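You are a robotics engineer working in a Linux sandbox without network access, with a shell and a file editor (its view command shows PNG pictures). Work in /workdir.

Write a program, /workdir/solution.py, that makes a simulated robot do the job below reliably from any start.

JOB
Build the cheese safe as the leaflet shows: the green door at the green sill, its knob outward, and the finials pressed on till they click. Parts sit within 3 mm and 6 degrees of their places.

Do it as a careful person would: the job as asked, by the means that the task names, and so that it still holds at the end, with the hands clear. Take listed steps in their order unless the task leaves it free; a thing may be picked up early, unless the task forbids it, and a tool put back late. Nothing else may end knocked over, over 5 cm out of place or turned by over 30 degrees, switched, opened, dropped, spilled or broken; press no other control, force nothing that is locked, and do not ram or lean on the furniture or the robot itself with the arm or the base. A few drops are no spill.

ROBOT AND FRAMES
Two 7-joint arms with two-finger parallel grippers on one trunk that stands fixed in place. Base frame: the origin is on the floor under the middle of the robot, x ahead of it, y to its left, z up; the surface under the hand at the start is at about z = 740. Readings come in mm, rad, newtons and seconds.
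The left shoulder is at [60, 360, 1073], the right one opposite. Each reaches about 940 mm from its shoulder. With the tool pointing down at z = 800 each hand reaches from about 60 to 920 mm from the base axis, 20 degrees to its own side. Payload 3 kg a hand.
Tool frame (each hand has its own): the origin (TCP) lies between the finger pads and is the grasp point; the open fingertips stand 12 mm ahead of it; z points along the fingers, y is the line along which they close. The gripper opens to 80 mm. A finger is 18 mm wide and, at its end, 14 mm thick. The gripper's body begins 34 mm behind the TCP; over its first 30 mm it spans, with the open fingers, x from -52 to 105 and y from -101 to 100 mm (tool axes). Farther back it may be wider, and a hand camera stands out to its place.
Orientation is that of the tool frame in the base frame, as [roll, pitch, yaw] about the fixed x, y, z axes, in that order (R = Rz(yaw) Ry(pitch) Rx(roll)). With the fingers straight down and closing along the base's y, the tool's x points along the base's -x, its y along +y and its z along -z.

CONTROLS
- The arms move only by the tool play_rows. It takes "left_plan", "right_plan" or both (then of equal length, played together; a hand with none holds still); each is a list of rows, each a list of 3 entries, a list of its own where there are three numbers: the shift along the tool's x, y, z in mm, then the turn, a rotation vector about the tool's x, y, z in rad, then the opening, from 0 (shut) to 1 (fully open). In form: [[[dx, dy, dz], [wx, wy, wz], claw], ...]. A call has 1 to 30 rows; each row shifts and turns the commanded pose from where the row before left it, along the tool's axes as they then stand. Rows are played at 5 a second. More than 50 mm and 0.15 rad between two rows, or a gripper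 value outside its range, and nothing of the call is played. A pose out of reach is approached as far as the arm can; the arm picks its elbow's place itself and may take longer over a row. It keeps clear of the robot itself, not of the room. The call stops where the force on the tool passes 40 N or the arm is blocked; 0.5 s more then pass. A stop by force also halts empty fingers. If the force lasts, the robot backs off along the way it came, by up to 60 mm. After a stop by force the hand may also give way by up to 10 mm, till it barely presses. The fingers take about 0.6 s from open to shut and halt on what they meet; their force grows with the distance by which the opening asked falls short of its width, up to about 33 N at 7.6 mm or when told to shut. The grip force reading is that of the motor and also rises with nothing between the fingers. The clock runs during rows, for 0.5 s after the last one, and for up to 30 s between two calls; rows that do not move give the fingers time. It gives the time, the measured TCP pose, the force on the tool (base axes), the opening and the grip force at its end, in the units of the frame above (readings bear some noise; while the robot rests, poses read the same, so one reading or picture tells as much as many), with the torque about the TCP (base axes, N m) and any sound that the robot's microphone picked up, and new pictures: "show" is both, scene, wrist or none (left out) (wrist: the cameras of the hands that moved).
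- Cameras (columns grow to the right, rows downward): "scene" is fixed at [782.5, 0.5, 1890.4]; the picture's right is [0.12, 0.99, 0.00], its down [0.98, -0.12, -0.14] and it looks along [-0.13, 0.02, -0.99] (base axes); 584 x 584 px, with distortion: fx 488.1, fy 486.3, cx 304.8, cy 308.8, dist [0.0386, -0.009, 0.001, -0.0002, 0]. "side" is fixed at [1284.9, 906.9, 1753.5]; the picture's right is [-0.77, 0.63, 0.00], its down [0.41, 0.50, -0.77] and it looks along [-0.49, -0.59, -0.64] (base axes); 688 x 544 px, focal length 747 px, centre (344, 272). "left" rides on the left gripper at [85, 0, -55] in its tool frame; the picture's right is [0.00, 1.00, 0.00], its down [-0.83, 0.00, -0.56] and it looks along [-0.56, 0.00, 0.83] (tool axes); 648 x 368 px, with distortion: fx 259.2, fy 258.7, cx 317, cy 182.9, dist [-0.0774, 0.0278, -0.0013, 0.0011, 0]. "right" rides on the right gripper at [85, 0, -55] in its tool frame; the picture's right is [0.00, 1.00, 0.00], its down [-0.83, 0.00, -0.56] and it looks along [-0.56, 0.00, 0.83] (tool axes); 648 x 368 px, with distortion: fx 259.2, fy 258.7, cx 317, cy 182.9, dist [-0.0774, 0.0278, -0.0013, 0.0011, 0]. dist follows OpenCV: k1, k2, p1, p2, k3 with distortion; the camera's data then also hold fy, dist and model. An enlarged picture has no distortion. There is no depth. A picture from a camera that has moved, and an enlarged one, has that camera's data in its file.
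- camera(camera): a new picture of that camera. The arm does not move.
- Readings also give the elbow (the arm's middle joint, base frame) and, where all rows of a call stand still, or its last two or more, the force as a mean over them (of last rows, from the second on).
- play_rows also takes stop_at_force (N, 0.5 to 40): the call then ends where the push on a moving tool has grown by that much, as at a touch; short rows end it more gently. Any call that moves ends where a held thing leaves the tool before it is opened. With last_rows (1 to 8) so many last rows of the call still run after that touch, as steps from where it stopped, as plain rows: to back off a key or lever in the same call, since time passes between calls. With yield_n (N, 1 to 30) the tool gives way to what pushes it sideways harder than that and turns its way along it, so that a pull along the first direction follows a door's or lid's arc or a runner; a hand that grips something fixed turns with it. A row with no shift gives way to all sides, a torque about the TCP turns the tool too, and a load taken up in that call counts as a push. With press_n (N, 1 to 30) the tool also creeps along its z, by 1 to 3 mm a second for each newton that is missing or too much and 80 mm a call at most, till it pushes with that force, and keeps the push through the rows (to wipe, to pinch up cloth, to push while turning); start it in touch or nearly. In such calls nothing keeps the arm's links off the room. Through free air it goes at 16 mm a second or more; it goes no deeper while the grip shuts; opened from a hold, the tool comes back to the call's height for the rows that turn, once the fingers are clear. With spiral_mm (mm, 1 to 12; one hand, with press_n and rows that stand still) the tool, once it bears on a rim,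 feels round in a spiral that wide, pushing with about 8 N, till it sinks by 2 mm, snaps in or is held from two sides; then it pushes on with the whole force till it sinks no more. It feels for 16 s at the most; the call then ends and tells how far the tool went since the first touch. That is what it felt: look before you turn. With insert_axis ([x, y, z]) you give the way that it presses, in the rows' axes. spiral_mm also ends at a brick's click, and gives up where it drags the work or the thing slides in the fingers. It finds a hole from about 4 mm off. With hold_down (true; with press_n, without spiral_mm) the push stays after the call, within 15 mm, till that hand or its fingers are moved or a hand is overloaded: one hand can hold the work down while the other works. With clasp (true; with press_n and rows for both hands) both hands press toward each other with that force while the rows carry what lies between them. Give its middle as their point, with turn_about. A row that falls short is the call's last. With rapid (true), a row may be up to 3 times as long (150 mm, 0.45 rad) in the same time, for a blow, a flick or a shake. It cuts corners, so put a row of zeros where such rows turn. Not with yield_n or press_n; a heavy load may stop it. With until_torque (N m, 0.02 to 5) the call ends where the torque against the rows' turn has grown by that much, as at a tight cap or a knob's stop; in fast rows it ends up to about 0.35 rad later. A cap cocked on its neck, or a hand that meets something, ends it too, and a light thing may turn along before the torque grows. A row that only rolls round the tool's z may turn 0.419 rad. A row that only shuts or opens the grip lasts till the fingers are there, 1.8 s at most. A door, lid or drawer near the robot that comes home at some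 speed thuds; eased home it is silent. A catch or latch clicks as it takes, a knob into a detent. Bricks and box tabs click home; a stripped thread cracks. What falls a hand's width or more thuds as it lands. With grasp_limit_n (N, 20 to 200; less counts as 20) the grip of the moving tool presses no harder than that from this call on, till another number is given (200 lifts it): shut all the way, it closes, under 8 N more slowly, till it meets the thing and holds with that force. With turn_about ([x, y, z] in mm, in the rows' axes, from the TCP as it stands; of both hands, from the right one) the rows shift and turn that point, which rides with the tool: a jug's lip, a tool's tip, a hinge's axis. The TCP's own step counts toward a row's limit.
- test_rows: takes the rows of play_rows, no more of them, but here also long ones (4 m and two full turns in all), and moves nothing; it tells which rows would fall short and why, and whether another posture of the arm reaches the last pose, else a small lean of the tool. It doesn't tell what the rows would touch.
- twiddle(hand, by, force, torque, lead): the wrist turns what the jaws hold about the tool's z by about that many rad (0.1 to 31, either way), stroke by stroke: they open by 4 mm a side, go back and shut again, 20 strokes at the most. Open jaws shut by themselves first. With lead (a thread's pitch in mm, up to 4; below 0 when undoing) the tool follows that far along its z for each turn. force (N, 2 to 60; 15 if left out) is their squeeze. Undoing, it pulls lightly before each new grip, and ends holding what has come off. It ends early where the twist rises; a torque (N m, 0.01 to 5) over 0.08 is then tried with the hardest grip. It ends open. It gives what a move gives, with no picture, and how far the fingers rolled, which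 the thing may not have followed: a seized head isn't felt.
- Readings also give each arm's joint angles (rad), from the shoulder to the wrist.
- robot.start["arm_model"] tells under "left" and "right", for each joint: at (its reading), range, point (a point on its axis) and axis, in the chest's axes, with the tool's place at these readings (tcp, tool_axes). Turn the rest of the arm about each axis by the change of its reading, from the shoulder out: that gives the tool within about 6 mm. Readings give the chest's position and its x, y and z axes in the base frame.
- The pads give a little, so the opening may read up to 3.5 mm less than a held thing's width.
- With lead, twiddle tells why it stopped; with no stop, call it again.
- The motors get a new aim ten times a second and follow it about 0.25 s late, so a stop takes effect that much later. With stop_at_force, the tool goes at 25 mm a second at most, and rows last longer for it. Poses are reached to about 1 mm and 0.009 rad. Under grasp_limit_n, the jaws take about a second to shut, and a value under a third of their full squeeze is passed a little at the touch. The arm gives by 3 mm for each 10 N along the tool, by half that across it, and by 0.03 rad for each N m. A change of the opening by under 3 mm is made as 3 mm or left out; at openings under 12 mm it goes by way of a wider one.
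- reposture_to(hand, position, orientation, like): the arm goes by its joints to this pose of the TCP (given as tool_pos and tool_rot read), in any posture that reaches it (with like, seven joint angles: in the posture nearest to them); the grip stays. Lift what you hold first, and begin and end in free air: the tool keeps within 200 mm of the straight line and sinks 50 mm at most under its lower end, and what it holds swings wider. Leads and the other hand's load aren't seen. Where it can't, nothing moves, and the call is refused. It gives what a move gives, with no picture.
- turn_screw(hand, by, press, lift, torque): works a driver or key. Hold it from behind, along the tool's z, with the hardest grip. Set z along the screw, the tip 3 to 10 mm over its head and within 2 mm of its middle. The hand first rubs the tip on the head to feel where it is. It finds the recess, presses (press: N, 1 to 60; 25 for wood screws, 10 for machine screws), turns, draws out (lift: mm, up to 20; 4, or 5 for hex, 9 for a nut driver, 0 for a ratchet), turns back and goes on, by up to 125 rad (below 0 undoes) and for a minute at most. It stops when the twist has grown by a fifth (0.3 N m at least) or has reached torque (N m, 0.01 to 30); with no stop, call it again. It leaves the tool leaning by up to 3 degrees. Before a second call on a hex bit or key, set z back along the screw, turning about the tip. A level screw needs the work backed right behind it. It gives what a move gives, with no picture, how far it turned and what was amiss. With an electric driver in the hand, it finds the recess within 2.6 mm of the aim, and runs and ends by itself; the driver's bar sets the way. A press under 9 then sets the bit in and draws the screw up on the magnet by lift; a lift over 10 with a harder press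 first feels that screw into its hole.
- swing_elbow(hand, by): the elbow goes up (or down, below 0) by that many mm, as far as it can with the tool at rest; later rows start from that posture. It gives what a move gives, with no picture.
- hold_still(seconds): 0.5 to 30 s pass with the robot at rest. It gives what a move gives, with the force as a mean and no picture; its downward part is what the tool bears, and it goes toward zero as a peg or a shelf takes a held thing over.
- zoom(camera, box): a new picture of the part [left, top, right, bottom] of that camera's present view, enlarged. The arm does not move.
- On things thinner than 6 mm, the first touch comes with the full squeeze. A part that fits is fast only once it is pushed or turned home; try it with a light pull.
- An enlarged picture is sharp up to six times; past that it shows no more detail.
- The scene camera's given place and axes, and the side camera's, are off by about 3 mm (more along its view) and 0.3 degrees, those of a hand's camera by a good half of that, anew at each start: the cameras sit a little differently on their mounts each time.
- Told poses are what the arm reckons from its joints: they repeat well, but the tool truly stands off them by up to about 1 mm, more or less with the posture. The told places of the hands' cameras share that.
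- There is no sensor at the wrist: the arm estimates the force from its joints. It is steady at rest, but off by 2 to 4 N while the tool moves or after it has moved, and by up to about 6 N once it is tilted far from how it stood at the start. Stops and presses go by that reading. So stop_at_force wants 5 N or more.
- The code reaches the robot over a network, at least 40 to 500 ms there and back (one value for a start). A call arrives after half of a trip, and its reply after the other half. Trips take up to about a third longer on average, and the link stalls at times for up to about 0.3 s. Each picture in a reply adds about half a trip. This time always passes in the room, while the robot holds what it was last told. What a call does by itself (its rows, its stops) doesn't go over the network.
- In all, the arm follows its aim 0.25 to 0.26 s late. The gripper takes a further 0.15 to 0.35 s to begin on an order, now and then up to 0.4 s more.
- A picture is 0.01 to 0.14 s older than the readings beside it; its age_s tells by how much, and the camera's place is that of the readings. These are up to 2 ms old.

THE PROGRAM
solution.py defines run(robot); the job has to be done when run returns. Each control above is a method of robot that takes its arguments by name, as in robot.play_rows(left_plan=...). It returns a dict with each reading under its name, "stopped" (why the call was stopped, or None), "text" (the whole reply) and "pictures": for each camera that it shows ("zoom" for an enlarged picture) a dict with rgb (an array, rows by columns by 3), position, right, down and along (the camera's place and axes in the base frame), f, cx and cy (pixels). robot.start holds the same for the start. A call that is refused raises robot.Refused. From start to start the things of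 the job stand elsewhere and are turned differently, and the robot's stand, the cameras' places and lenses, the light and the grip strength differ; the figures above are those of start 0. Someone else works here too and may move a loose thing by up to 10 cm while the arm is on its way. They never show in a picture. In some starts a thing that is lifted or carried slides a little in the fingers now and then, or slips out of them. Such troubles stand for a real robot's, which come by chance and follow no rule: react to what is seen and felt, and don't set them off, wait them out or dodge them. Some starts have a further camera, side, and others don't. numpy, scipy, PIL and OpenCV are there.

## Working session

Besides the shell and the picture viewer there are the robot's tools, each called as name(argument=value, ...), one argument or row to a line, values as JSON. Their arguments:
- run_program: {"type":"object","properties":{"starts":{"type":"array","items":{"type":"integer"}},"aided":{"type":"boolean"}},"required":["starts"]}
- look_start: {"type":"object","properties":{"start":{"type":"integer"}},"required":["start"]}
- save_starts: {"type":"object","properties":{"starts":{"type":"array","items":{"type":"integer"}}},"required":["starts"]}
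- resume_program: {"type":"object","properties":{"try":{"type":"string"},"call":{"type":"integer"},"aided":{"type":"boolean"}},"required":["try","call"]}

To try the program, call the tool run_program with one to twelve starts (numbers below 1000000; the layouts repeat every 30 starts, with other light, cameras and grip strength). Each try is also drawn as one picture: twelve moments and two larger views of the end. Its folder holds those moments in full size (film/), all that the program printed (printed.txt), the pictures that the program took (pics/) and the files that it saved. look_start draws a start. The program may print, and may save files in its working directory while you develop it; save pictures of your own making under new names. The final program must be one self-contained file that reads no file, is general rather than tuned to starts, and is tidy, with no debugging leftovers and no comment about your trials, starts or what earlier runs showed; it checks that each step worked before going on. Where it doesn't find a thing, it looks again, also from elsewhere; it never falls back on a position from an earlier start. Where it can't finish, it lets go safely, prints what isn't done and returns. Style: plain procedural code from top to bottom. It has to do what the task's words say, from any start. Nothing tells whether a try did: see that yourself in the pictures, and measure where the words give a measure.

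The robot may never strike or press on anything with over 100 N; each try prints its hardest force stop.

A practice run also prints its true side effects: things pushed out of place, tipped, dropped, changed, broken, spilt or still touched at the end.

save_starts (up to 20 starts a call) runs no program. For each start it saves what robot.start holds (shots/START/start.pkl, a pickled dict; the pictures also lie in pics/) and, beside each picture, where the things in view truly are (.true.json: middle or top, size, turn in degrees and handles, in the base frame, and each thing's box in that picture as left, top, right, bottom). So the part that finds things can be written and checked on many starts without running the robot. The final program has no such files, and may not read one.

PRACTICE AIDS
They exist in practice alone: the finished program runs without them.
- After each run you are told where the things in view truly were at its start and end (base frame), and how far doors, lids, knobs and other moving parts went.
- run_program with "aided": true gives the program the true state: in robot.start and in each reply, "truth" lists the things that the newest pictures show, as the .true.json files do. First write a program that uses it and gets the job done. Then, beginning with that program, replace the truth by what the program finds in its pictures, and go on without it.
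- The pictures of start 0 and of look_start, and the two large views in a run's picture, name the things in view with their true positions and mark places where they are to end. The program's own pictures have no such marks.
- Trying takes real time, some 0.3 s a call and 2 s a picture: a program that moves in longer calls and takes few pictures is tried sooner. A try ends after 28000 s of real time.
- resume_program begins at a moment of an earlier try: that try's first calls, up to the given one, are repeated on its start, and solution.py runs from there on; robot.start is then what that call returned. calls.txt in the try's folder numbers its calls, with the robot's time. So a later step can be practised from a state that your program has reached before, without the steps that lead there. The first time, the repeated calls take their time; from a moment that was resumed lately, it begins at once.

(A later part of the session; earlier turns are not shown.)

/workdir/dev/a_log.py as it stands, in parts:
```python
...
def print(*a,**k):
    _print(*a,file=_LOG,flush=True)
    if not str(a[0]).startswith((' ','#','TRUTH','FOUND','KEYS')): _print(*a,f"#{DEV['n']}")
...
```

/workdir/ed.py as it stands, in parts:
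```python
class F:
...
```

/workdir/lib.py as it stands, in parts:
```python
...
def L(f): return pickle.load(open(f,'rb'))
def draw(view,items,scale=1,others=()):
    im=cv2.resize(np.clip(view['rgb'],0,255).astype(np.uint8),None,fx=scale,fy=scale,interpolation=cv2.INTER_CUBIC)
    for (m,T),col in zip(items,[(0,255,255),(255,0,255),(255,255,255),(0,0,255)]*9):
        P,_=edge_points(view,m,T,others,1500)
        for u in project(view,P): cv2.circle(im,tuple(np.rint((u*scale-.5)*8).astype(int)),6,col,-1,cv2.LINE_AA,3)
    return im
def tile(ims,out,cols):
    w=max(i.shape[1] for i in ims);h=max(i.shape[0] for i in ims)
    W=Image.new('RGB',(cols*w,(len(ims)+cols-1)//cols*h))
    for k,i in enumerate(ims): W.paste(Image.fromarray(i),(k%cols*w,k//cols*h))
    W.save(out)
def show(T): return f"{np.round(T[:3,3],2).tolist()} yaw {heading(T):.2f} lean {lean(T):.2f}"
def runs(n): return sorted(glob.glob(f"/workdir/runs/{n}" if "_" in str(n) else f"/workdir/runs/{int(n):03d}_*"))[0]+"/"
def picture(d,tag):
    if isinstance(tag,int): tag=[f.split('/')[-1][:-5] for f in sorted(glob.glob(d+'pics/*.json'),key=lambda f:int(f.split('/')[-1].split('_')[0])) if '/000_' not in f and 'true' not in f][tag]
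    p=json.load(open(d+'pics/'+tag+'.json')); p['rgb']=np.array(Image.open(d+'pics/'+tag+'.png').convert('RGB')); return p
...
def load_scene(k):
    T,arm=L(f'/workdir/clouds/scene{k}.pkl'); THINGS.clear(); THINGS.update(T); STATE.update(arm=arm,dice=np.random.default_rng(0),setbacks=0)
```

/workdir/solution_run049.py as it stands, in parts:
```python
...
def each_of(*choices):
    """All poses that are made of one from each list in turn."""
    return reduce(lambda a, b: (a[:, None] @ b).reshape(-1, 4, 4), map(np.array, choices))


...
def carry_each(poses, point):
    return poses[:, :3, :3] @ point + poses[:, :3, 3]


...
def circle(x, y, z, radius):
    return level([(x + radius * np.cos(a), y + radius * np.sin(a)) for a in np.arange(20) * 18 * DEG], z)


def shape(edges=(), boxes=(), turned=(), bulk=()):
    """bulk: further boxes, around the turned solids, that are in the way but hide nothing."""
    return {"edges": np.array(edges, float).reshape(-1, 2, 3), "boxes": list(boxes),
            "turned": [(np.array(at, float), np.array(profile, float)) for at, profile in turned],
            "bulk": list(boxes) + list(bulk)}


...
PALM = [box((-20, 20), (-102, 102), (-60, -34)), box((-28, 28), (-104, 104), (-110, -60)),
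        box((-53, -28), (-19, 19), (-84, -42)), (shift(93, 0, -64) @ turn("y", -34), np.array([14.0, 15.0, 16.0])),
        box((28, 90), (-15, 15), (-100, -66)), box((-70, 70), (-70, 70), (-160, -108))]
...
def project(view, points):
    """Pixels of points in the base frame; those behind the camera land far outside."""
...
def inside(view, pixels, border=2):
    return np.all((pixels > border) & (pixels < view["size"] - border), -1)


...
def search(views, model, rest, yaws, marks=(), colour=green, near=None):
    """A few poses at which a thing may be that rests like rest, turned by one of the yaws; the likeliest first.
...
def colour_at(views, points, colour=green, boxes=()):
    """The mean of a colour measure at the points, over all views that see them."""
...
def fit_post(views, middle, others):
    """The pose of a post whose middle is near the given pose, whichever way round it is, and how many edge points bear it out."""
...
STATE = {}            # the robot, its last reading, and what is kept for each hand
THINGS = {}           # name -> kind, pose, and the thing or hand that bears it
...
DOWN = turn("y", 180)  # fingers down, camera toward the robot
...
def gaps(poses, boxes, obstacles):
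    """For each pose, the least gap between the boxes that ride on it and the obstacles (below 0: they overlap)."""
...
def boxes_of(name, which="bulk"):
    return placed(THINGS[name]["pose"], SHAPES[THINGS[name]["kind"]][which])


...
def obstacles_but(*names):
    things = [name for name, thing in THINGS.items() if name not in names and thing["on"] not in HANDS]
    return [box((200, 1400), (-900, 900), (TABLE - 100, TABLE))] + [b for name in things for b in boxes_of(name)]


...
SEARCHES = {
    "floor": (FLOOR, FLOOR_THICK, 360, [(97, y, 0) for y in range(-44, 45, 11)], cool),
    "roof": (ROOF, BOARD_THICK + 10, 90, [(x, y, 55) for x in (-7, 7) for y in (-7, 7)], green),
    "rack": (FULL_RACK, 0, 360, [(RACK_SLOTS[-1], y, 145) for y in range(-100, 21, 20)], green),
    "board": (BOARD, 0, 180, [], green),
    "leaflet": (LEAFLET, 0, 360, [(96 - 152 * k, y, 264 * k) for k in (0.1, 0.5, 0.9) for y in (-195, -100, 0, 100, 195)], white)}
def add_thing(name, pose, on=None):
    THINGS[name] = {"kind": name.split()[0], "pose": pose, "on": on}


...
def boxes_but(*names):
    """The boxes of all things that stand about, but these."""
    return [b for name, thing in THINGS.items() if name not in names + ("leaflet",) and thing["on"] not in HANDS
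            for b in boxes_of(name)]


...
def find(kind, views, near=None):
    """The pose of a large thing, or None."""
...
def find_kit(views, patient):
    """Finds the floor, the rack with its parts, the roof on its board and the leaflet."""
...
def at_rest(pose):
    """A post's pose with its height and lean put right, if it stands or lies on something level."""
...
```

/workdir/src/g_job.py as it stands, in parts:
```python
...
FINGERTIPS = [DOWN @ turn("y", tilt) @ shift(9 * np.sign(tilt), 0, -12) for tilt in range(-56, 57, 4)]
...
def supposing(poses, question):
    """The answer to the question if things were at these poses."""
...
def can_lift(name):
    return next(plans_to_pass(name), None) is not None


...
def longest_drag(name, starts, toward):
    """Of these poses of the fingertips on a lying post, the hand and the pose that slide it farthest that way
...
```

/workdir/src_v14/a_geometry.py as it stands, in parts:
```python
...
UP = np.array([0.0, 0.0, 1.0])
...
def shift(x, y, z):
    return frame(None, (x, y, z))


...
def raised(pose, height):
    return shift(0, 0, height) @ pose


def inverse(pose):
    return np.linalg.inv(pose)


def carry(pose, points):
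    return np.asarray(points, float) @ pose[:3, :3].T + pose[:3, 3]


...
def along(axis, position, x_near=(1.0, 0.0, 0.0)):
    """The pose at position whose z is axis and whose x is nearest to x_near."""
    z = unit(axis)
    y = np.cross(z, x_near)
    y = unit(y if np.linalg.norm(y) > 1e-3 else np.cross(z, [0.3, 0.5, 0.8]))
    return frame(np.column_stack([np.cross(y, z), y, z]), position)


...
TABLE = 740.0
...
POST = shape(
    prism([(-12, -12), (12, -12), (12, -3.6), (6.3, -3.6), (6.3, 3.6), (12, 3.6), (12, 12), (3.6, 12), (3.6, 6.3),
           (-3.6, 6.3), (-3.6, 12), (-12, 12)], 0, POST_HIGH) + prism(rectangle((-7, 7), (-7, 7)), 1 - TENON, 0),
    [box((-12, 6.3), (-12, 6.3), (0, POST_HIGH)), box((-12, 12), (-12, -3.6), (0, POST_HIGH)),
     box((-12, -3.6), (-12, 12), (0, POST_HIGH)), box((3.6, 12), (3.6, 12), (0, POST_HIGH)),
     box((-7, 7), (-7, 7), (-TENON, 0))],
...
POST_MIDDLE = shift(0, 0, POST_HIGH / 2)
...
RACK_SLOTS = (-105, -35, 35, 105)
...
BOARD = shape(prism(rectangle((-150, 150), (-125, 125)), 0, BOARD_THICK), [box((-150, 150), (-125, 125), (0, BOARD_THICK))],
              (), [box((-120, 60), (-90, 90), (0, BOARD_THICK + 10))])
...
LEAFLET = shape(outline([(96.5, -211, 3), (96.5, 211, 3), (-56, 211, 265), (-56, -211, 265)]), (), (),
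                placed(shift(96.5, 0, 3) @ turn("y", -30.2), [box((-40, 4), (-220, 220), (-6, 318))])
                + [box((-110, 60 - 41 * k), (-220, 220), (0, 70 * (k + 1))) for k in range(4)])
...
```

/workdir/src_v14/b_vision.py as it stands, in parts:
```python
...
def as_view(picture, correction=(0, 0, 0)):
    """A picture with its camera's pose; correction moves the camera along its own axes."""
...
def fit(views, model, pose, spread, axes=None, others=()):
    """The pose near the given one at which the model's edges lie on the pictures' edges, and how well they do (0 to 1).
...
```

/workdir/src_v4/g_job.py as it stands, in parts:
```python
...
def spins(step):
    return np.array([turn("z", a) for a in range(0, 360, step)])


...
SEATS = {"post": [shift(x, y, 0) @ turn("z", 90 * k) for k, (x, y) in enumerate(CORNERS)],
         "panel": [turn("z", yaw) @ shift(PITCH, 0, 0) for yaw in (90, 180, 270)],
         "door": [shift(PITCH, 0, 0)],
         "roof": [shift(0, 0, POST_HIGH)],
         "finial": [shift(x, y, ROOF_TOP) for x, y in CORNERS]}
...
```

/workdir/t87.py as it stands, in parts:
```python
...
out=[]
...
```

```bash
cd /workdir && cat > t98.py <<'EOF'
from lib import *
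import sys
def first_survey(s):
    d=runs(f"{'044' if s<54 else '049'}_start{s}")
    tags=[f.split('/')[-1][:-5] for f in sorted(glob.glob(d+'pics/*.json'),key=lambda f:int(f.split('/')[-1].split('_')[0])) if '/000_' not in f and 'true' not in f]
    e=[k for k,t in enumerate(tags) if 'scene' in t][0]; n=6 if any('side' in t for t in tags) else 5
    return [dict(as_view(picture(d,t)),hiders=[],hands=[]) for t in tags[e-4:e-4+n]]
if __name__=='__main__':
  for s in map(int,sys.argv[1:]):
    views=first_survey(s); o=f"{s} "
    model,height,turns,marks,colour=SEARCHES['rack']; out=[]
    low=[(RACK_SLOTS[-1], y, 139) for y in range(-100, 21, 20)]
    face=[(RACK_SLOTS[-1], y, z) for y in range(-100, 21, 20) for z in (120,130,140)]
    for g in search(views,model,shift(0,0,TABLE+height),range(0,turns,3),marks,colour,None):
        P,sp_=fit(views,model,g,(8,8,3,0,0,4))
        out.append((sp_,colour_at(views,carry(P,marks),green),colour_at(views,carry(P,marks),cool),colour_at(views,carry(P,low),green),colour_at(views,carry(P,low),cool),colour_at(views,carry(P,face),cool)))
    out.sort(reverse=True); o+='   '.join('/'.join(f"{a*100:3.0f}" for a in r) for r in out[:3])
    print(o,flush=True)
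EOF
time ./par.sh t98.py 42 65; grep -n -B2 -A22 "^PANEL\b\|^PANEL =" src/a_geometry.py src/b_vision.py | head -70
```

```text
42  35/ 83/100/ 93/100/ 81    24/ 76/ 91/ 74/ 93/ 72    22/ 73/ 97/ 76/ 97/ 75
43  34/ 69/100/ 64/ 90/ 66    24/ 56/ 85/ 48/ 77/ 53    23/ 66/ 91/ 55/ 85/ 62
44  29/ 58/ 83/ 51/ 82/ 60    21/ 52/ 73/ 44/ 77/ 57    18/ 32/ 47/ 33/ 47/ 41
45  38/ 53/100/ 57/100/ 78    24/ 43/ 91/ 42/ 92/ 75    23/ 36/ 83/ 29/ 84/ 64
46  32/ 33/ 88/ 52/ 87/ 65    21/ 41/ 84/ 26/ 72/ 50    21/ 28/ 76/ 18/ 61/ 43
47  34/ 69/100/ 63/ 99/ 68    24/ 55/ 92/ 46/ 84/ 59    24/ 59/ 95/ 46/ 97/ 65
48  32/ 54/ 87/ 53/ 84/ 67    22/ 44/ 78/ 45/ 80/ 63    19/ 50/ 79/ 44/ 77/ 61
49  31/ 65/ 95/ 51/ 88/ 60    23/ 40/ 75/ 38/ 70/ 47    22/ 54/ 93/ 21/ 83/ 57
50  38/ 72/100/ 88/100/ 75    21/ 64/ 81/ 57/ 89/ 64    21/ 54/ 77/ 58/ 85/ 60
51  40/ 72/100/ 60/100/ 70    20/ 66/ 85/ 57/ 84/ 57    20/ 73/ 86/ 68/ 89/ 61
52  30/ 77/ 92/ 62/ 94/ 71    21/ 68/ 85/ 54/ 89/ 64    20/ 69/ 83/ 54/ 84/ 62
53  39/ 80/100/ 93/100/ 76    20/ 53/ 75/ 66/ 88/ 65    20/ 69/ 86/ 78/ 86/ 66
54  31/ 78/100/ 67/ 99/ 72    21/ 50/ 84/ 52/ 93/ 64    17/ 58/ 70/ 48/ 67/ 48
55  38/ 73/ 89/ 61/ 89/ 61    25/ 64/ 82/ 55/ 83/ 56    23/ 53/ 67/ 50/ 70/ 48
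56  35/ 58/ 99/ 54/ 97/ 78    23/ 47/ 81/ 39/ 75/ 62    22/ 50/ 88/ 43/ 84/ 68
57  37/ 49/100/ 75/100/ 70    23/ 41/ 86/ 56/ 88/ 62    22/ 51/ 86/ 58/ 84/ 54
58  34/ 97/100/ 79/ 98/ 74    23/ 79/ 92/ 66/ 91/ 63    20/ 81/ 87/ 67/ 87/ 61
59  41/ 67/ 91/ 65/ 96/ 73    22/ 46/ 72/ 48/ 74/ 59    20/ 22/ 46/ 24/ 63/ 55
60  25/ 65/ 90/ 70/ 90/ 72    20/ 56/ 90/ 71/ 94/ 76    19/ 52/ 83/ 60/ 81/ 66
61  34/ 44/ 96/ 45/ 93/ 65    19/ 38/ 89/ 39/ 84/ 59    18/ 50/ 86/ 20/ 87/ 60
62  37/ 74/100/ 75/100/ 68    26/ 79/ 94/ 67/ 95/ 58    23/ 65/ 88/ 50/ 77/ 45
63  37/ 82/100/ 85/100/ 67    23/ 69/ 88/ 59/ 87/ 56    21/ 52/ 82/ 60/ 87/ 58
64  30/ 13/ 72/ 15/ 85/ 75    19/ 28/ 80/ 41/ 90/ 81    16/ 20/ 62/ 28/ 67/ 58
65  31/ 70/100/ 85/100/ 83    22/ 57/ 87/ 73/ 90/ 76    17/ 62/ 88/ 73/ 90/ 74
src/a_geometry.py-200-PANEL_SLAB = box((-3, 3), (-73, 73), (0, PANEL_HIGH))
src/a_geometry.py-201-PANEL_FEET = np.array([(0.0, -72.0, 0.0), (0.0, 72.0, 0.0)])
src/a_geometry.py:202:PANEL = shape(PANEL_EDGES, PANEL_RAILS, (), [PANEL_SLAB])
src/a_geometry.py-203-KNOB_EDGES = [carry(shift(0, 0, 129) @ turn("y", 90), e) for e in circle(0, 0, 9.3, 5.7) + circle(0, 0, 14, 5.7)]
src/a_geometry.py-204-KNOB_EDGES += [np.array([(x0, side * y, 129), (x1, side * y, 129)]) for side in (-1, 1)
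src/a_geometry.py-205-               for x0, x1, y in ((3, 9, 2.5), (10, 13.5, 6))]
src/a_geometry.py-206-DOOR = shape(PANEL_EDGES + KNOB_EDGES, PANEL_RAILS + [box((10, 13.5), (-4, 4), (125, 133))], (),
src/a_geometry.py-207-             [PANEL_SLAB, box((3, 15), (-6, 6), (123, 135))])
src/a_geometry.py-208-KNOB = shape(KNOB_EDGES, DOOR["boxes"])
src/a_geometry.py-209-
src/a_geometry.py-210-# Roof: origin in the middle of its underside.
src/a_geometry.py-211-ROOF = shape(
src/a_geometry.py-212-    prism(rectangle((-104.6, 104.6), (-104.6, 104.6)), 0, ROOF_THICK)
src/a_geometry.py-213-             + [e for x, y in CORNERS for e in circle(x, y, ROOF_THICK, 6)],
src/a_geometry.py-214-    [box((-104.6, 104.6), (-104.6, 104.6), (0, ROOF_THICK))],
src/a_geometry.py-215-    [((0, 0, 0), [(20, 12), (20, 15.5), (12.8, 16), (12.8, 44.5), (17, 47.5), (14, 54.8)])],
src/a_geometry.py-216-    [box((-17, 17), (-17, 17), (12, 55))])
src/a_geometry.py-217-
src/a_geometry.py-218-# Finial: origin in the middle of its foot, z toward its head.
src/a_geometry.py-219-FINIAL_PROFILE = [(11, 0), (12, 1.5), (12, 18), (9.1, 21), (11, 26), (8.1, 31.2)]
src/a_geometry.py-220-FINIAL = shape(circle(0, 0, 0, 5.4), (), [((0, 0, 0), FINIAL_PROFILE)], [box((-11, 11), (-11, 11), (0, FINIAL_HIGH))])
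src/a_geometry.py-221-FINIAL_RIMS = np.array([circle(0, 0, z, radius) for radius, z in FINIAL_PROFILE])[:, :, 0]
src/a_geometry.py-222-FINIAL_MIDDLE = np.array([0.0, 0.0, 15.0])
src/a_geometry.py-223-
src/a_geometry.py-224-# Rack: origin on the table under its middle, x along the rows of slots, y toward the posts' row.
real	0m38.089s
user	1m12.355s
sys	0m1.325s
```

```bash
cd /workdir && ls runs/049_start60 runs/049_start60/film; cat runs/049_start60/printed.txt; grep -c . runs/049_start60/calls.txt; sed -n 1,12p runs/049_start60/calls.txt | cut -c1-200; ls runs/049_start60/pics | wc -l; sed -n '224,$p' src/a_geometry.py
```

```text
runs/049_start60:
calls.txt
film
film.png
pics
printed.txt
solution.py

runs/049_start60/film:
00_0s.png
01_66s.png
02_112s.png
03_186s.png
04_346s.png
05_550s.png
06_764s.png
07_1043s.png
08_1213s.png
09_1445s.png
10_1658s.png
11_1919s.png
Taking stock again: the post 3 slipped out of the fingers
Taking stock again: there is no way to take the next part
Taking stock again: there is no way to take the next part
Taking stock again: there is no way to take the next part
Taking stock again: there is no way to take the next part
Taking stock again: there is no way to take the next part
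Taking stock again: there is no way to take the next part
Taking stock again: there is no way to take the next part
Taking stock again: there is no way to take the next part
Taking stock again: there is no way to take the next part
Taking stock again: there is no way to take the next part
Taking stock again: there is no way to take the next part
Not done: the post 3 is not in place; the panel 1 is not in place; the panel 2 is not in place; the panel 3 is not in place; the door is not in place; the roof is not in place; the finial 1 is not in place; the finial 2 is not in place; the finial 3 is not in place; the finial 4 is not in place; not every finial has clicked
619
1 0.2 s zoom
2 0.7 s zoom
3 2.5 s play_rows
4 6.9 s reposture_to
5 8.6 s play_rows
6 10.2 s reposture_to
7 10.6 s camera
8 15.6 s reposture_to
9 16.0 s camera
10 19.0 s reposture_to
11 23.4 s reposture_to
12 23.8 s camera
548
# Rack: origin on the table under its middle, x along the rows of slots, y toward the posts' row.
RACK_SLOTS = (-105, -35, 35, 105)
SLOT_DEEP = 16.0
RACK = shape(
    prism(rectangle((-140, 140), (-135, 135)), 0, BOARD_THICK) + prism(rectangle((-125, 125), (80, 120)), BOARD_THICK, 26)
    + prism(rectangle((-125, 125), (-125, 45)), BOARD_THICK, 28),
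    [box((-140, 140), (-135, 135), (0, BOARD_THICK)), box((-125, 125), (80, 120), (0, 26)),
     box((-125, 125), (-125, 45), (0, 28))])

# Roof board: origin on the table under its middle, x toward the finials' end.
BOARD = shape(prism(rectangle((-150, 150), (-125, 125)), 0, BOARD_THICK), [box((-150, 150), (-125, 125), (0, BOARD_THICK))],
              (), [box((-120, 60), (-90, 90), (0, BOARD_THICK + 10))])

# Leaflet: origin on the table under its middle, x toward its printed side; it leans back.
LEAFLET = shape(outline([(96.5, -211, 3), (96.5, 211, 3), (-56, 211, 265), (-56, -211, 265)]), (), (),
                placed(shift(96.5, 0, 3) @ turn("y", -30.2), [box((-40, 4), (-220, 220), (-6, 318))])
                + [box((-110, 60 - 41 * k), (-220, 220), (0, 70 * (k + 1))) for k in range(4)])

SHAPES = {"floor": FLOOR, "post": POST, "panel": PANEL, "door": DOOR, "roof": ROOF, "finial": FINIAL,
          "rack": RACK, "board": BOARD, "leaflet": LEAFLET}

# The hand, in the tool's frame.
OPEN = 80.0
FINGER_EDGES = np.array([
    [(8.6, 9.35, 9.8), (8.6, 9.35, -4.6)], [(9.0, 14.2, 8.3), (8.8, 14.3, -4.6)], [(8.5, 9.0, 10.35), (8.5, 2.0, 10.35)],
    [(8.8, 14.3, -5.2), (8.8, 9.6, -5.2)], [(8.3, 8.0, -5.35), (-7.7, 8.0, -5.35)], [(-8.1, 7.6, -5.35), (-8.1, 1.0, -5.35)]])
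PALM = [box((-20, 20), (-102, 102), (-60, -34)), box((-28, 28), (-104, 104), (-110, -60)),
        box((-53, -28), (-19, 19), (-84, -42)), (shift(93, 0, -64) @ turn("y", -34), np.array([14.0, 15.0, 16.0])),
        box((28, 90), (-15, 15), (-100, -66)), box((-70, 70), (-70, 70), (-160, -108))]


def finger_boxes(width):
    return [box((-x, x), side * (width / 2 + np.array(ys)), zs) for side in (-1, 1)
            for x, ys, zs in ((9, (0, 14), (-6, 12)), (11, (8, 27), (-34, -5)))]
```

```bash
cd /workdir && cat dev/r_resume.py dev/q_case.py dev/a_log.py; cat build.sh
```

```text
_begin=begin
def begin(robot):
    class R: pass
    r=R(); r.start=pickle.load(open(f'/workdir/shots/{RESUME[4]}/start.pkl','rb'))
    _begin(r); STATE.update(robot=robot,reading=robot.start); STATE['aim']={h:tool(h) for h in HANDS}
    STATE['opening']={h:min(reading(h,'width'),80) for h in HANDS}
    T,_=pickle.load(open(f'/workdir/runs/{RESUME[0]}_start{RESUME[1]}/things{RESUME[2]}.pkl','rb')); THINGS.update(T)
    exec(RESUME[3])
    STATE['setbacks']=3
RESUME=('036',16,2,"THINGS.pop('finial 4',None); STATE['clicks']=3; [t.update(read=True) for t in THINGS.values()]",46)


# ================================================================ DEV
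import pickle, time as _time
_print=print
_LOG=open('log.txt','w')
def print(*a,**k):
    _print(*a,file=_LOG,flush=True)
    if not str(a[0]).startswith((' ','#','TRUTH','FOUND','KEYS')): _print(*a,f"#{DEV['n']}")
DEV={'seen':set(),'n':0,'pic':0,'fits':[],'t0':_time.time()}
def _show(T): return f"{np.round(T[:3,3],1).tolist()} y{heading(T):.1f} l{lean(T):.1f}"
class _Robot:
    def __init__(s,r): s.r=r; s.start=r.start; s.Refused=r.Refused
    def __getattr__(s,n):
        f=getattr(s.r,n)
        def g(**k):
            DEV['n']+=1
            try: r=f(**k)
            except s.r.Refused as e:
                print(f"    #{DEV['n']} {n} REFUSED {str(e)[:200]}"); raise
            if n=='test_rows':
                if 'every row is in reach' not in r['text']: print('    test_rows',r['text'][:400].replace('\n',' / '))
                DEV['tr']=1; return r
            DEV.setdefault('calls',[]).append((n,k,{a:b for a,b in r.items() if a not in('pictures','truth')}))
            for c,p in (r.get('pictures') or {}).items(): p['tag']=DEV['pic']; DEV['pic']+=1
            if 'truth' in r and r['truth']:
                DEV['truth']=r['truth']
                new=[x for x in r['truth'] if 'centre' in x and (x['name'],str(x['centre']),x.get('tilt')) not in DEV['seen']]
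                DEV['seen']|={(x['name'],str(x['centre']),x.get('tilt')) for x in new}
                if not r.get('pictures'): new=[x for x in new if min(np.linalg.norm(np.array(x['centre'])-r[h+'_tool_pos']) for h in HANDS)>110]
                if new: print(f"      true#{DEV['n']}",'; '.join(f"{x['name'].split()[-1]} {[int(v) for v in x['centre']]} {x.get('yaw') or 0:.0f}"+(f" t{x['tilt']:.0f}" if x.get('tilt') else '') for x in new))
            ex=[l for l in r['text'].split('\n') if l and not l.startswith(('left_','right_','chest','time','left joints','right joints','truth','stops so far'))]
            if n in('play_rows','reposture_to','hold_still') and (r['stopped'] or ex):
                h='left' if 'left_plan' in k or k.get('hand')=='left' else 'right'
                print(f"    #{DEV['n']} {h[0]} {r[h+'_tool_pos']} F{r[h+'_force']} w{r[h+'_width']} {({a:b for a,b in k.items() if 'plan' not in a and a!='insert_axis'} if n=='play_rows' else n)} | "+' / '.join(ex).replace('the force on the tool changed by as much as was asked','TOUCH').replace("; the commanded pose now lies on the row's line, as far along as the tool got",'')[:260])
            return r
        return g
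_as_view=as_view
def as_view(p,correction=(0,0,0)):
    v=_as_view(p,correction); v['tag']=p.get('tag'); return v
def _kind(model): return next((k for k,m in SHAPES.items() if m['edges'].shape==model['edges'].shape and np.allclose(m['edges'],model['edges'],atol=1e-4)),'comb')
_fit=fit
def fit(views,model,pose,spread,axes=None,others=()):
    P,s=_fit(views,model,pose,spread,axes,others)
    if not DEV.get('quiet'):
        A=pose if axes is None else axes; D=inverse(A)@P@inverse(pose)@A
        kind=_kind(model)
        print(f"    fit{len(DEV['fits'])} {kind} {[v.get('tag') for v in views]} s{s:.2f} d{np.round(D[:3,3],1).tolist()} r{np.round(rotvec(D[:3,:3])/DEG,1).tolist()} -> {_show(P)}")
        DEV['fits'].append(dict(views=[{k:x for k,x in v.items() if k!='rgb'} for v in views],model=kind if kind!='comb' else model,pose=pose,spread=spread,axes=axes,others=others,result=P))
    return P,s
_approach=approach
def approach(name,plans):
    p=_approach(name,plans)
    print(f"#{DEV['n']} t{STATE['reading']['time']:.0f} plan {name}:", f"{p['hand']} c{p['cost']:.1f} to {p['finish'].__name__} {p['place'][:2,3].round().tolist()} h{p['grip'][2,3]:.0f} tilt {lean(p['pick']@DOWN):.0f}/{lean(p['place']@DOWN):.0f} yaw {heading(p['pick']@DOWN):.0f}/{heading(p['place']@DOWN):.0f} q{p['posture'].round(1).tolist()} w{p['thick']}")
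    return p
_run=run
def run(robot):
    for c,p in (robot.start.get('pictures') or {}).items(): p['tag']=f'000_{c}'
    DEV['truth']=robot.start.get('truth'); DEV['seen']={(x['name'],str(x.get('centre')),x.get('tilt')) for x in DEV['truth'] or []}
    try: _run(_Robot(robot))
    finally:
        pickle.dump(DEV['fits'],open('fits.pkl','wb')); pickle.dump(DEV['calls'],open('calls.pkl','wb')); print('calls',DEV['n'],'sim',STATE['reading']['time'],'real',round(_time.time()-DEV['t0']))
#!/bin/bash
# build.sh [dev files...]
cd /workdir; cat src/*.py > solution.py; for f in "$@"; do cat dev/$f*.py >> solution.py; done; python -m py_compile solution.py && wc -l solution.py
```

```bash
cd /workdir && python - <<'EOF'
from lib import *
d=runs('049_start60')
tags=[f.split('/')[-1][:-5] for f in sorted(glob.glob(d+'pics/*.json'),key=lambda f:int(f.split('/')[-1].split('_')[0])) if '/000_' not in f and 'true' not in f]
P=np.array([455,248,757.])
best=[]
for t in tags[-60:]:
    p=picture(d,t); v=as_view(p)
    u=project(v,P[None])[0]; dist=np.linalg.norm(v['pose'][:3,3]-P)
    if inside(v,u[None],40)[0]: best.append((dist,t,u,p['rgb']))
best.sort(key=lambda b:b[0]); ims=[]
for dist,t,u,rgb in best[:12:3]:
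    print(t,round(dist),u.round(),rgb.shape)
    im=rgb.copy(); cv2.circle(im,tuple(u.astype(int)),3,(0,0,255),-1); ims.append(cv2.resize(im,(640,int(640*im.shape[0]/im.shape[1]))))
tile(ims,'pics/t60.png',2)
EOF
grep -n "" runs/049_start60/calls.txt | awk 'NR>60 && NR<200' | awk '{printf "%s %s %s; ", $1,$2,$4}' | sed 's/[0-9]*://g' | cut -c1-3000
```

```text
657_zoom 374 [312. 172.] (372, 648, 3)
609_zoom 383 [349. 136.] (372, 648, 3)
646_zoom 398 [279. 203.] (372, 648, 3)
563_zoom 407 [340. 204.] (372, 648, 3)
61 151.6 play_rows; 62 151.9 zoom; 63 153.6 play_rows; 64 157.5 play_rows; 65 159.2 play_rows; 66 161.4 play_rows; 67 163.5 play_rows; 68 167.3 play_rows; 69 167.7 zoom; 70 170.1 play_rows; 71 171.6 play_rows; 72 175.1 reposture_to; 73 176.7 play_rows; 74 180.9 reposture_to; 75 181.2 camera; 76 186.2 reposture_to; 77 186.6 camera; 78 189.5 reposture_to; 79 191.4 play_rows; 80 195.6 reposture_to; 81 195.9 camera; 82 200.8 reposture_to; 83 201.2 camera; 84 204.2 reposture_to; 85 204.6 camera; 86 205.1 camera; 87 215.6 reposture_to; 88 216.0 zoom; 89 217.4 play_rows; 90 217.8 zoom; 91 219.5 play_rows; 92 219.8 zoom; 93 222.6 reposture_to; 94 222.9 zoom; 95 224.4 play_rows; 96 224.7 zoom; 97 226.3 play_rows; 98 226.6 zoom; 99 231.3 reposture_to; 100 231.7 zoom; 101 233.2 play_rows; 102 233.5 zoom; 103 235.1 play_rows; 104 235.5 zoom; 105 267.5 reposture_to; 106 267.8 zoom; 107 271.5 reposture_to; 108 271.8 zoom; 109 275.7 reposture_to; 110 276.0 zoom; 111 287.0 reposture_to; 112 289.7 reposture_to; 113 290.0 zoom; 114 293.2 reposture_to; 115 293.5 zoom; 116 295.9 reposture_to; 117 296.2 zoom; 118 299.4 reposture_to; 119 299.7 zoom; 120 328.2 reposture_to; 121 329.8 play_rows; 122 332.7 reposture_to; 123 333.1 test_rows; 124 334.8 play_rows; 125 336.8 play_rows; 126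 337.1 zoom; 127 338.7 play_rows; 128 342.6 play_rows; 129 344.2 play_rows; 130 346.5 play_rows; 131 348.5 play_rows; 132 352.4 play_rows; 133 352.7 zoom; 134 355.9 play_rows; 135 356.2 zoom; 136 360.4 play_rows; 137 362.6 play_rows; 138 365.0 play_rows; 139 366.6 play_rows; 140 368.7 play_rows; 141 369.1 zoom; 142 394.9 play_rows; 143 397.1 reposture_to; 144 397.5 test_rows; 145 399.1 play_rows; 146 401.3 play_rows; 147 401.6 zoom; 148 403.3 play_rows; 149 407.1 play_rows; 150 408.8 play_rows; 151 411.0 play_rows; 152 413.1 play_rows; 153 417.0 play_rows; 154 417.3 zoom; 155 420.4 play_rows; 156 420.7 zoom; 157 425.0 play_rows; 158 427.1 play_rows; 159 429.4 play_rows; 160 431.1 play_rows; 161 433.1 play_rows; 162 433.5 zoom; 163 455.8 play_rows; 164 457.8 play_rows; 165 459.5 play_rows; 166 462.5 reposture_to; 167 466.5 reposture_to; 168 466.8 camera; 169 471.8 reposture_to; 170 472.1 camera; 171 475.0 reposture_to; 172 476.6 play_rows; 173 480.6 reposture_to; 174 481.0 camera; 175 485.9 reposture_to; 176 486.3 camera; 177 489.1 reposture_to; 178 489.5 camera; 179 490.0 camera; 180 499.9 reposture_to; 181 500.2 zoom; 182 501.6 play_rows; 183 501.9 zoom; 184 503.6 play_rows; 185 503.9 zoom; 186 506.8 reposture_to; 187 507.2 zoom; 188 508.7 play_rows; 189 509.1 zoom; 190 510.7 play_rows; 191 511.0 zoom; 192 515.6 reposture_to; 193 515.9 zoom; 194 517.4 play_rows; 195 517.7 zoom; 196 519.3 play_rows; 197 519.6 zoom; 198 549.8 reposture_to; 199 550.1 zoom; 
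```

View /workdir/pics/t60.png

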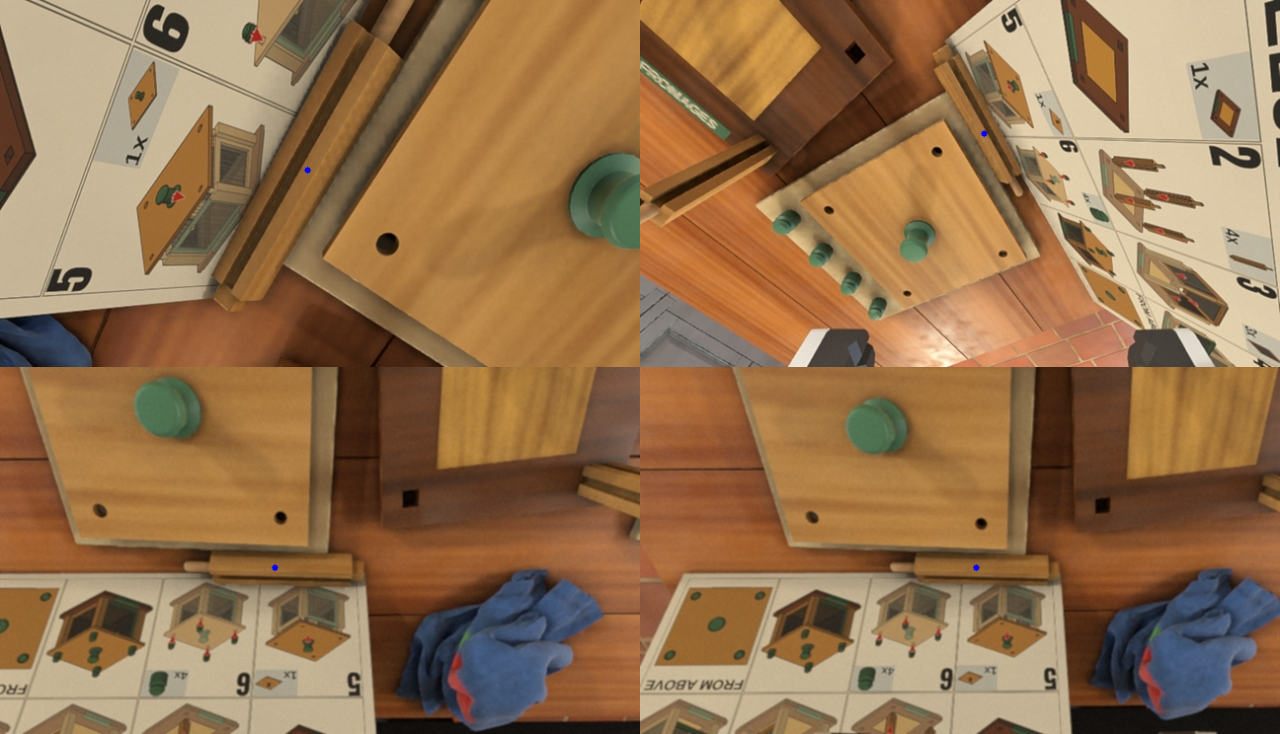

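```bash
cd /workdir && cat > t99.py <<'EOF'
from t98 import *
load_scene(0); arm=STATE['arm']; THINGS.clear()
views=first_survey(60); find_kit(views,True)
d=runs('049_start60')
tags=[f.split('/')[-1][:-5] for f in sorted(glob.glob(d+'pics/*.json'),key=lambda f:int(f.split('/')[-1].split('_')[0])) if '/000_' not in f and 'true' not in f]
last=[k for k,t in enumerate(tags) if 'scene' in t][-1]
ov=[dict(as_view(picture(d,t)),hiders=[],hands=[]) for t in tags[last-4:last+2]]
print([t for t in tags[last-4:]])
THINGS['floor']['pose']=find('floor',ov)
for n in ('floor','rack','board','roof','leaflet'): print(n,show(THINGS[n]['pose']) if n in THINGS else None)
vs=[dict(as_view(picture(d,t)),hiders=[],hands=[]) for t in ('657_zoom','609_zoom','646_zoom','563_zoom')]
for k in (1,2,3,4): THINGS.pop(f'post {k}')
res=[fit_post(vs,along((0,s,0),(455,248,757),UP),boxes_but()) for s in (1,-1)]
for P,sc in res: print(sc,show(P),(P@POST_MIDDLE).round(2), show(at_rest(P)))
P=max(res,key=lambda r:r[1])[0]; add_thing('post 3',at_rest(P))
print('in leaflet',(inverse(THINGS['leaflet']['pose'])@P@POST_MIDDLE).round(2))
print('in board',(inverse(THINGS['board']['pose'])@P@POST_MIDDLE).round(2))
for n in ('leaflet','board','roof'): print(n,gaps(P[None],POST['bulk'],boxes_of(n)),gaps(raised(P,4)[None],POST['bulk'],boxes_of(n)))
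pickle.dump((THINGS,arm),open('clouds/s60.pkl','wb'))
tile([draw(v,[(POST,P),(LEAFLET,THINGS['leaflet']['pose']),(BOARD,THINGS['board']['pose'])]) for v in vs[:2]],'pics/t60b.png',2)
EOF
python t99.py; grep -n -A14 "^def obstacles_but\|^def pose_costs\|^def hemmed_plans\|^def gaps\|^def way_gaps" src/*.py | cut -d- -f3- | cut -c1-140; grep -n -B1 -A8 "^POST = " src/a_geometry.py
```

```text
['626_left', '628_left', '631_right', '633_right', '635_scene', '636_side', '638_zoom', '640_zoom', '642_zoom', '644_zoom', '646_zoom', '648_zoom', '650_zoom', '652_zoom', '654_zoom', '657_zoom', '659_zoom', '661_zoom', '663_zoom', '665_zoom', '668_zoom', '670_zoom']
floor [613.28, 46.5, 764.0] yaw 5.87 lean 0.00
rack [620.89, -242.89, 740.0] yaw -1.34 lean 0.00
board [625.77, 314.6, 740.0] yaw -2.59 lean 0.00
roof [594.9, 313.73, 762.0] yaw 87.53 lean 0.00
leaflet [352.6, 367.39, 740.0] yaw 0.11 lean 0.00
298.8617713721243 [451.17, 171.3, 755.84] yaw 178.29 lean 90.11 [[-8.5000e-01 -5.3000e-01  3.0000e-02  4.5334e+02]
 [ 3.0000e-02  2.0000e-02  1.0000e+00  2.4126e+02]
 [-5.3000e-01  8.5000e-01 -0.0000e+00  7.5571e+02]
 [ 0.0000e+00  0.0000e+00  0.0000e+00  1.0000e+00]] [451.17, 171.3, 755.84] yaw 178.29 lean 90.11
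298.8124114828854 [451.17, 171.3, 755.85] yaw 178.29 lean 90.11 [[-8.5000e-01 -5.3000e-01  3.0000e-02  4.5334e+02]
 [ 3.0000e-02  2.0000e-02  1.0000e+00  2.4126e+02]
 [-5.3000e-01  8.5000e-01 -0.0000e+00  7.5571e+02]
 [ 0.0000e+00  0.0000e+00  0.0000e+00  1.0000e+00]] [451.17, 171.3, 755.85] yaw 178.29 lean 90.11
in leaflet [[-8.5000e-01 -5.3000e-01  3.0000e-02  1.0050e+02]
 [ 3.0000e-02  2.0000e-02  1.0000e+00 -1.2632e+02]
 [-5.3000e-01  8.5000e-01 -0.0000e+00  1.5710e+01]
 [ 0.0000e+00  0.0000e+00  0.0000e+00  1.0000e+00]]
in board [[-8.5000e-01 -5.3000e-01 -1.0000e-02 -1.6895e+02]
 [-1.0000e-02 -1.0000e-02  1.0000e+00 -8.1050e+01]
 [-5.3000e-01  8.5000e-01 -0.0000e+00  1.5710e+01]
 [ 0.0000e+00  0.0000e+00  0.0000e+00  1.0000e+00]]
leaflet [-8.46166323] [-6.44958344]
board [1.77512352] [4.34619931]
roof [19.59534545] [17.46772033]
src/d_arm.py:74:def gaps(poses, boxes, obstacles):
    """For each pose, the least gap between the boxes that ride on it and the obstacles (below 0: they overlap)."""
    least = np.full(len(poses), NEAR)
    a, half_a = poses[:, None] @ np.array([b[0] for b in boxes]), np.array([b[1] for b in boxes])
    b, half_b = np.array([b[0] for b in obstacles]), np.array([b[1] for b in obstacles])
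    span_a, span_b = (np.abs(a[..., :3, :3]) @ half_a[..., None])[..., 0], (np.abs(b[:, :3, :3]) @ half_b[..., None])[..., 0]
    n, i, j = np.nonzero((np.abs(a[:, :, None, :3, 3] - b[:, :3, 3]) < span_a[:, :, None] + span_b + NEAR).all(-1))
    own, other = a[n, i, :3, :3], b[j, :3, :3]
    own_axes, other_axes = own.transpose(0, 2, 1), other.transpose(0, 2, 1)
    axes = unit(np.concatenate([own_axes, other_axes, np.cross(own_axes[:, :, None], other_axes[:, None]).reshape(-1, 9, 3)], 1))
    gap = (np.abs(axes @ (a[n, i, :3, 3] - b[j, :3, 3])[..., None]) - np.abs(axes @ own) @ half_a[i, :, None]
           - np.abs(axes @ other) @ half_b[j, :, None])[..., 0]
    np.minimum.at(least, n, np.where(np.abs(axes).sum(-1) > 0.5, gap, -np.inf).max(1))
    return least


src/d_arm.py:112:def obstacles_but(*names):
    things = [name for name, thing in THINGS.items() if name not in names and thing["on"] not in HANDS]
    return [box((200, 1400), (-900, 900), (TABLE - 100, TABLE))] + [b for name in things for b in boxes_of(name)]


def sweep(a, b, long_way, count):
    """count poses on the way from a to b, which turns about the upright the short or the long way round."""
    spin = Rotation.from_matrix(b[:3, :3] @ a[:3, :3].T)
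    z, w = spin.as_quat()[2:]
    yaw = (2 * np.arctan2(z, w) + np.pi) % (2 * np.pi) - np.pi
    tip = (Rotation.from_rotvec(-yaw * UP) * spin).as_rotvec()
    yaw -= 2 * np.pi * np.copysign(long_way, yaw)
    parts = np.arange(1, count + 1)[:, None] / count
    poses = np.tile(np.eye(4), (count, 1, 1))
    poses[:, :3, :3] = (Rotation.from_rotvec(parts * yaw * UP) * Rotation.from_rotvec(parts * tip)).as_matrix() @ a[:3, :3]

src/d_arm.py:149:def way_gaps(poses, boxes, obstacles, slant=0):
    """The least gap round the boxes as the tool comes down on each pose."""
    way = [backed(poses, distance, slant) for distance in (0, 15, 35, 60, 90, 130, 170) if distance <= 100 + slant]
    return gaps(np.concatenate(way), boxes, obstacles).reshape(len(way), len(poses)).min(0)


src/d_arm.py:155:def pose_costs(hand, poses, opening, obstacles, slant=0):
    """What it costs this hand to stand at each pose."""
    gap = np.minimum(way_gaps(poses, PALM, obstacles, slant), way_gaps(poses, finger_boxes(opening), obstacles, slant) + 3)
    free = np.flatnonzero((gap > np.clip(5 - STATE["setbacks"], 1, 4)) & (np.abs(poses[:, 2, 1]) < 0.72))
    cost = np.full(len(poses), np.inf)
    if len(free):
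        postures, costs = postures_for(STATE["arm"][hand], poses[free])
        found = np.isfinite(costs)
        costs[found] += np.where(link_gaps(STATE["arm"][hand], postures[found], obstacles) > 10, 0, np.inf)
        cost[free] = costs.min(1) + 4 / gap[free]
    return cost


def path_costs(hand, postures, paths, obstacles):
    """What it costs to follow each path of poses from its posture, as the arm would."""

src/d_arm.py:217:def hemmed_plans(name, families, goals, slant=0):
    """Like carry_plans, for a thing that leaves the hand little room; only the roomiest of very many grips are gone through.
    families: (cost, the tool's poses on the thing, a twist of the tool that the shutting fingers take out, thickness)."""
    obstacles, pose, grips = obstacles_but(name), THINGS[name]["pose"], []
    for cost, poses, twist, thick in families:
        poses = poses[(pose @ poses @ twist)[:, 2, 2] < 0.1]
        poses = poses[gaps(pose @ poses @ twist, finger_boxes(thick + TIGHT), obstacles) > -2]
        poses = poses[gaps(pose @ poses @ twist, PALM, obstacles + boxes_of(name)) > 0]
        costs = np.min([pose_costs(hand, pose @ poses @ twist, thick + TIGHT, obstacles, slant) for hand in HANDS], 0) + cost
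        grips += [(total, (cost, grip, (grip @ twist @ inverse(grip))[None], thick))
                  for total, grip in zip(costs, poses) if total < np.inf]
    grips = [grip for _, grip in sorted(grips, key=lambda pair: pair[0])[:90]]
    for first in range(0, len(grips), 15):
        yield from carry_plans(name, grips[first:first + 15], goals, TIGHT, slant)

177-# Post: origin in the middle of its lower shoulder, grooves toward +x and +y.
178:POST = shape(
179-    prism([(-12, -12), (12, -12), (12, -3.6), (6.3, -3.6), (6.3, 3.6), (12, 3.6), (12, 12), (3.6, 12), (3.6, 6.3),
180-           (-3.6, 6.3), (-3.6, 12), (-12, 12)], 0, POST_HIGH) + prism(rectangle((-7, 7), (-7, 7)), 1 - TENON, 0),
181-    [box((-12, 6.3), (-12, 6.3), (0, POST_HIGH)), box((-12, 12), (-12, -3.6), (0, POST_HIGH)),
182-     box((-12, -3.6), (-12, 12), (0, POST_HIGH)), box((3.6, 12), (3.6, 12), (0, POST_HIGH)),
183-     box((-7, 7), (-7, 7), (-TENON, 0))],
184-    [((0, 0, 0), [(5, POST_HIGH), (5, PIN_TOP - 2), (3, PIN_TOP)])],
185-    [box((-5, 5), (-5, 5), (POST_HIGH, PIN_TOP))])
186-POST_ENDS = shape([e for e in prism(rectangle((-7, 7), (-7, 7)), 1 - TENON, -2) if e[0, 2] < -2], POST["boxes"],
```

```bash
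cd /workdir && python - <<'EOF'
from ed import F
g=F('src/g_job.py')
g('''    leads = np.maximum((carry_each(starts, [0, 0, 12]) - middle) @ toward, 0)
''','''    leads = np.maximum((carry_each(starts, [0, 0, 12]) - middle) @ toward, 0)
    least = [min(gaps(raised(pose, 4)[None], POST["bulk"], [b])[0] - 4, -1) for b in obstacles]
''')
g('''        if not np.isfinite(costs).any() or gaps(raised(change @ pose, 4)[None], POST["bulk"], obstacles)[0] < -1:
            break
''','''        room = [gaps(raised(change @ pose, 4)[None], POST["bulk"], [b])[0] for b in obstacles]
        if not np.isfinite(costs).any() or np.less(room, least).any():
            break
''')
EOF
cat > t100.py <<'EOF'
from lib import *
T,arm=L('clouds/s60.pkl'); THINGS.update(T); STATE.update(arm=arm,dice=np.random.default_rng(0),setbacks=3)
fl=THINGS['floor']['pose']
print([ (k,(fl@SEATS['post'][k])[:2,3].round()) for k in range(4)])
import sys
seats=[int(c) for c in sys.argv[1]] if len(sys.argv)>1 else []
for n,k in zip((1,2,4),seats): add_thing(f'post {n}',fl@SEATS['post'][k],'floor'); THINGS[f'post {n}']['seat']=k
name='post 3'; t=time.time()
print('can lift',can_lift(name))
pose=THINGS[name]['pose']
middle = along(UP, (pose @ POST_MIDDLE)[:3, 3], pose[:3, 2])
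spots = [middle @ shift(lead, aside, 12) for lead in (0, -25, 25, -50, 50) for aside in (0, -6, 6)]
starts = each_of(spots, spins(15), FINGERTIPS)
starts = starts[gaps(starts, PALM, obstacles_but()) > 4]; print(len(starts))
for toward in (middle[:3,0],-middle[:3,0]):
    p=longest_drag(name,starts,toward)
    print(toward.round(2),p and (p[0],show(p[1]@DOWN),p[2][:3,3].round(),supposing({name:p[2]@pose},partial(can_lift,name))))
print(time.time()-t)
EOF
python t100.py; python t100.py 013; cat ed.py
```

```text
[(0, array([542., -41.])), (1, array([701., -25.])), (2, array([685., 134.])), (3, array([526., 118.]))]
can lift False
328
[ 0.03  1.   -0.  ] ('left', '[458.34, 216.04, 782.71] yaw 13.23 lean 36.00', array([  6., 180.,  -0.]), False)
[-0.03 -1.    0.  ] ('right', '[457.56, 191.11, 782.71] yaw -1.77 lean 36.00', array([  -6., -180.,    0.]), False)
8.873517513275146
[(0, array([542., -41.])), (1, array([701., -25.])), (2, array([685., 134.])), (3, array([526., 118.]))]
can lift False
121
[ 0.03  1.   -0.  ] ('left', '[458.84, 266.1, 782.66] yaw -1.77 lean 32.00', array([  6., 180.,  -0.]), False)
[-0.03 -1.    0.  ] ('left', '[460.68, 290.94, 782.71] yaw 28.23 lean 36.00', array([ -2., -70.,   0.]), False)
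3.9734573364257812
class F:
    def __init__(s,p): s.p='/workdir/'+p; s.s=open(s.p).read()
    def __call__(s,a,b):
        assert s.s.count(a)==1,(s.s.count(a),a)
        s.s=s.s.replace(a,b); open(s.p,'w').write(s.s); return s
    def cut(s,a,b,new):
        i=s.s.index(a); j=s.s.index(b,i+1) if b else len(s.s); s.s=s.s[:i]+new+s.s[j:]; open(s.p,'w').write(s.s); return s
```

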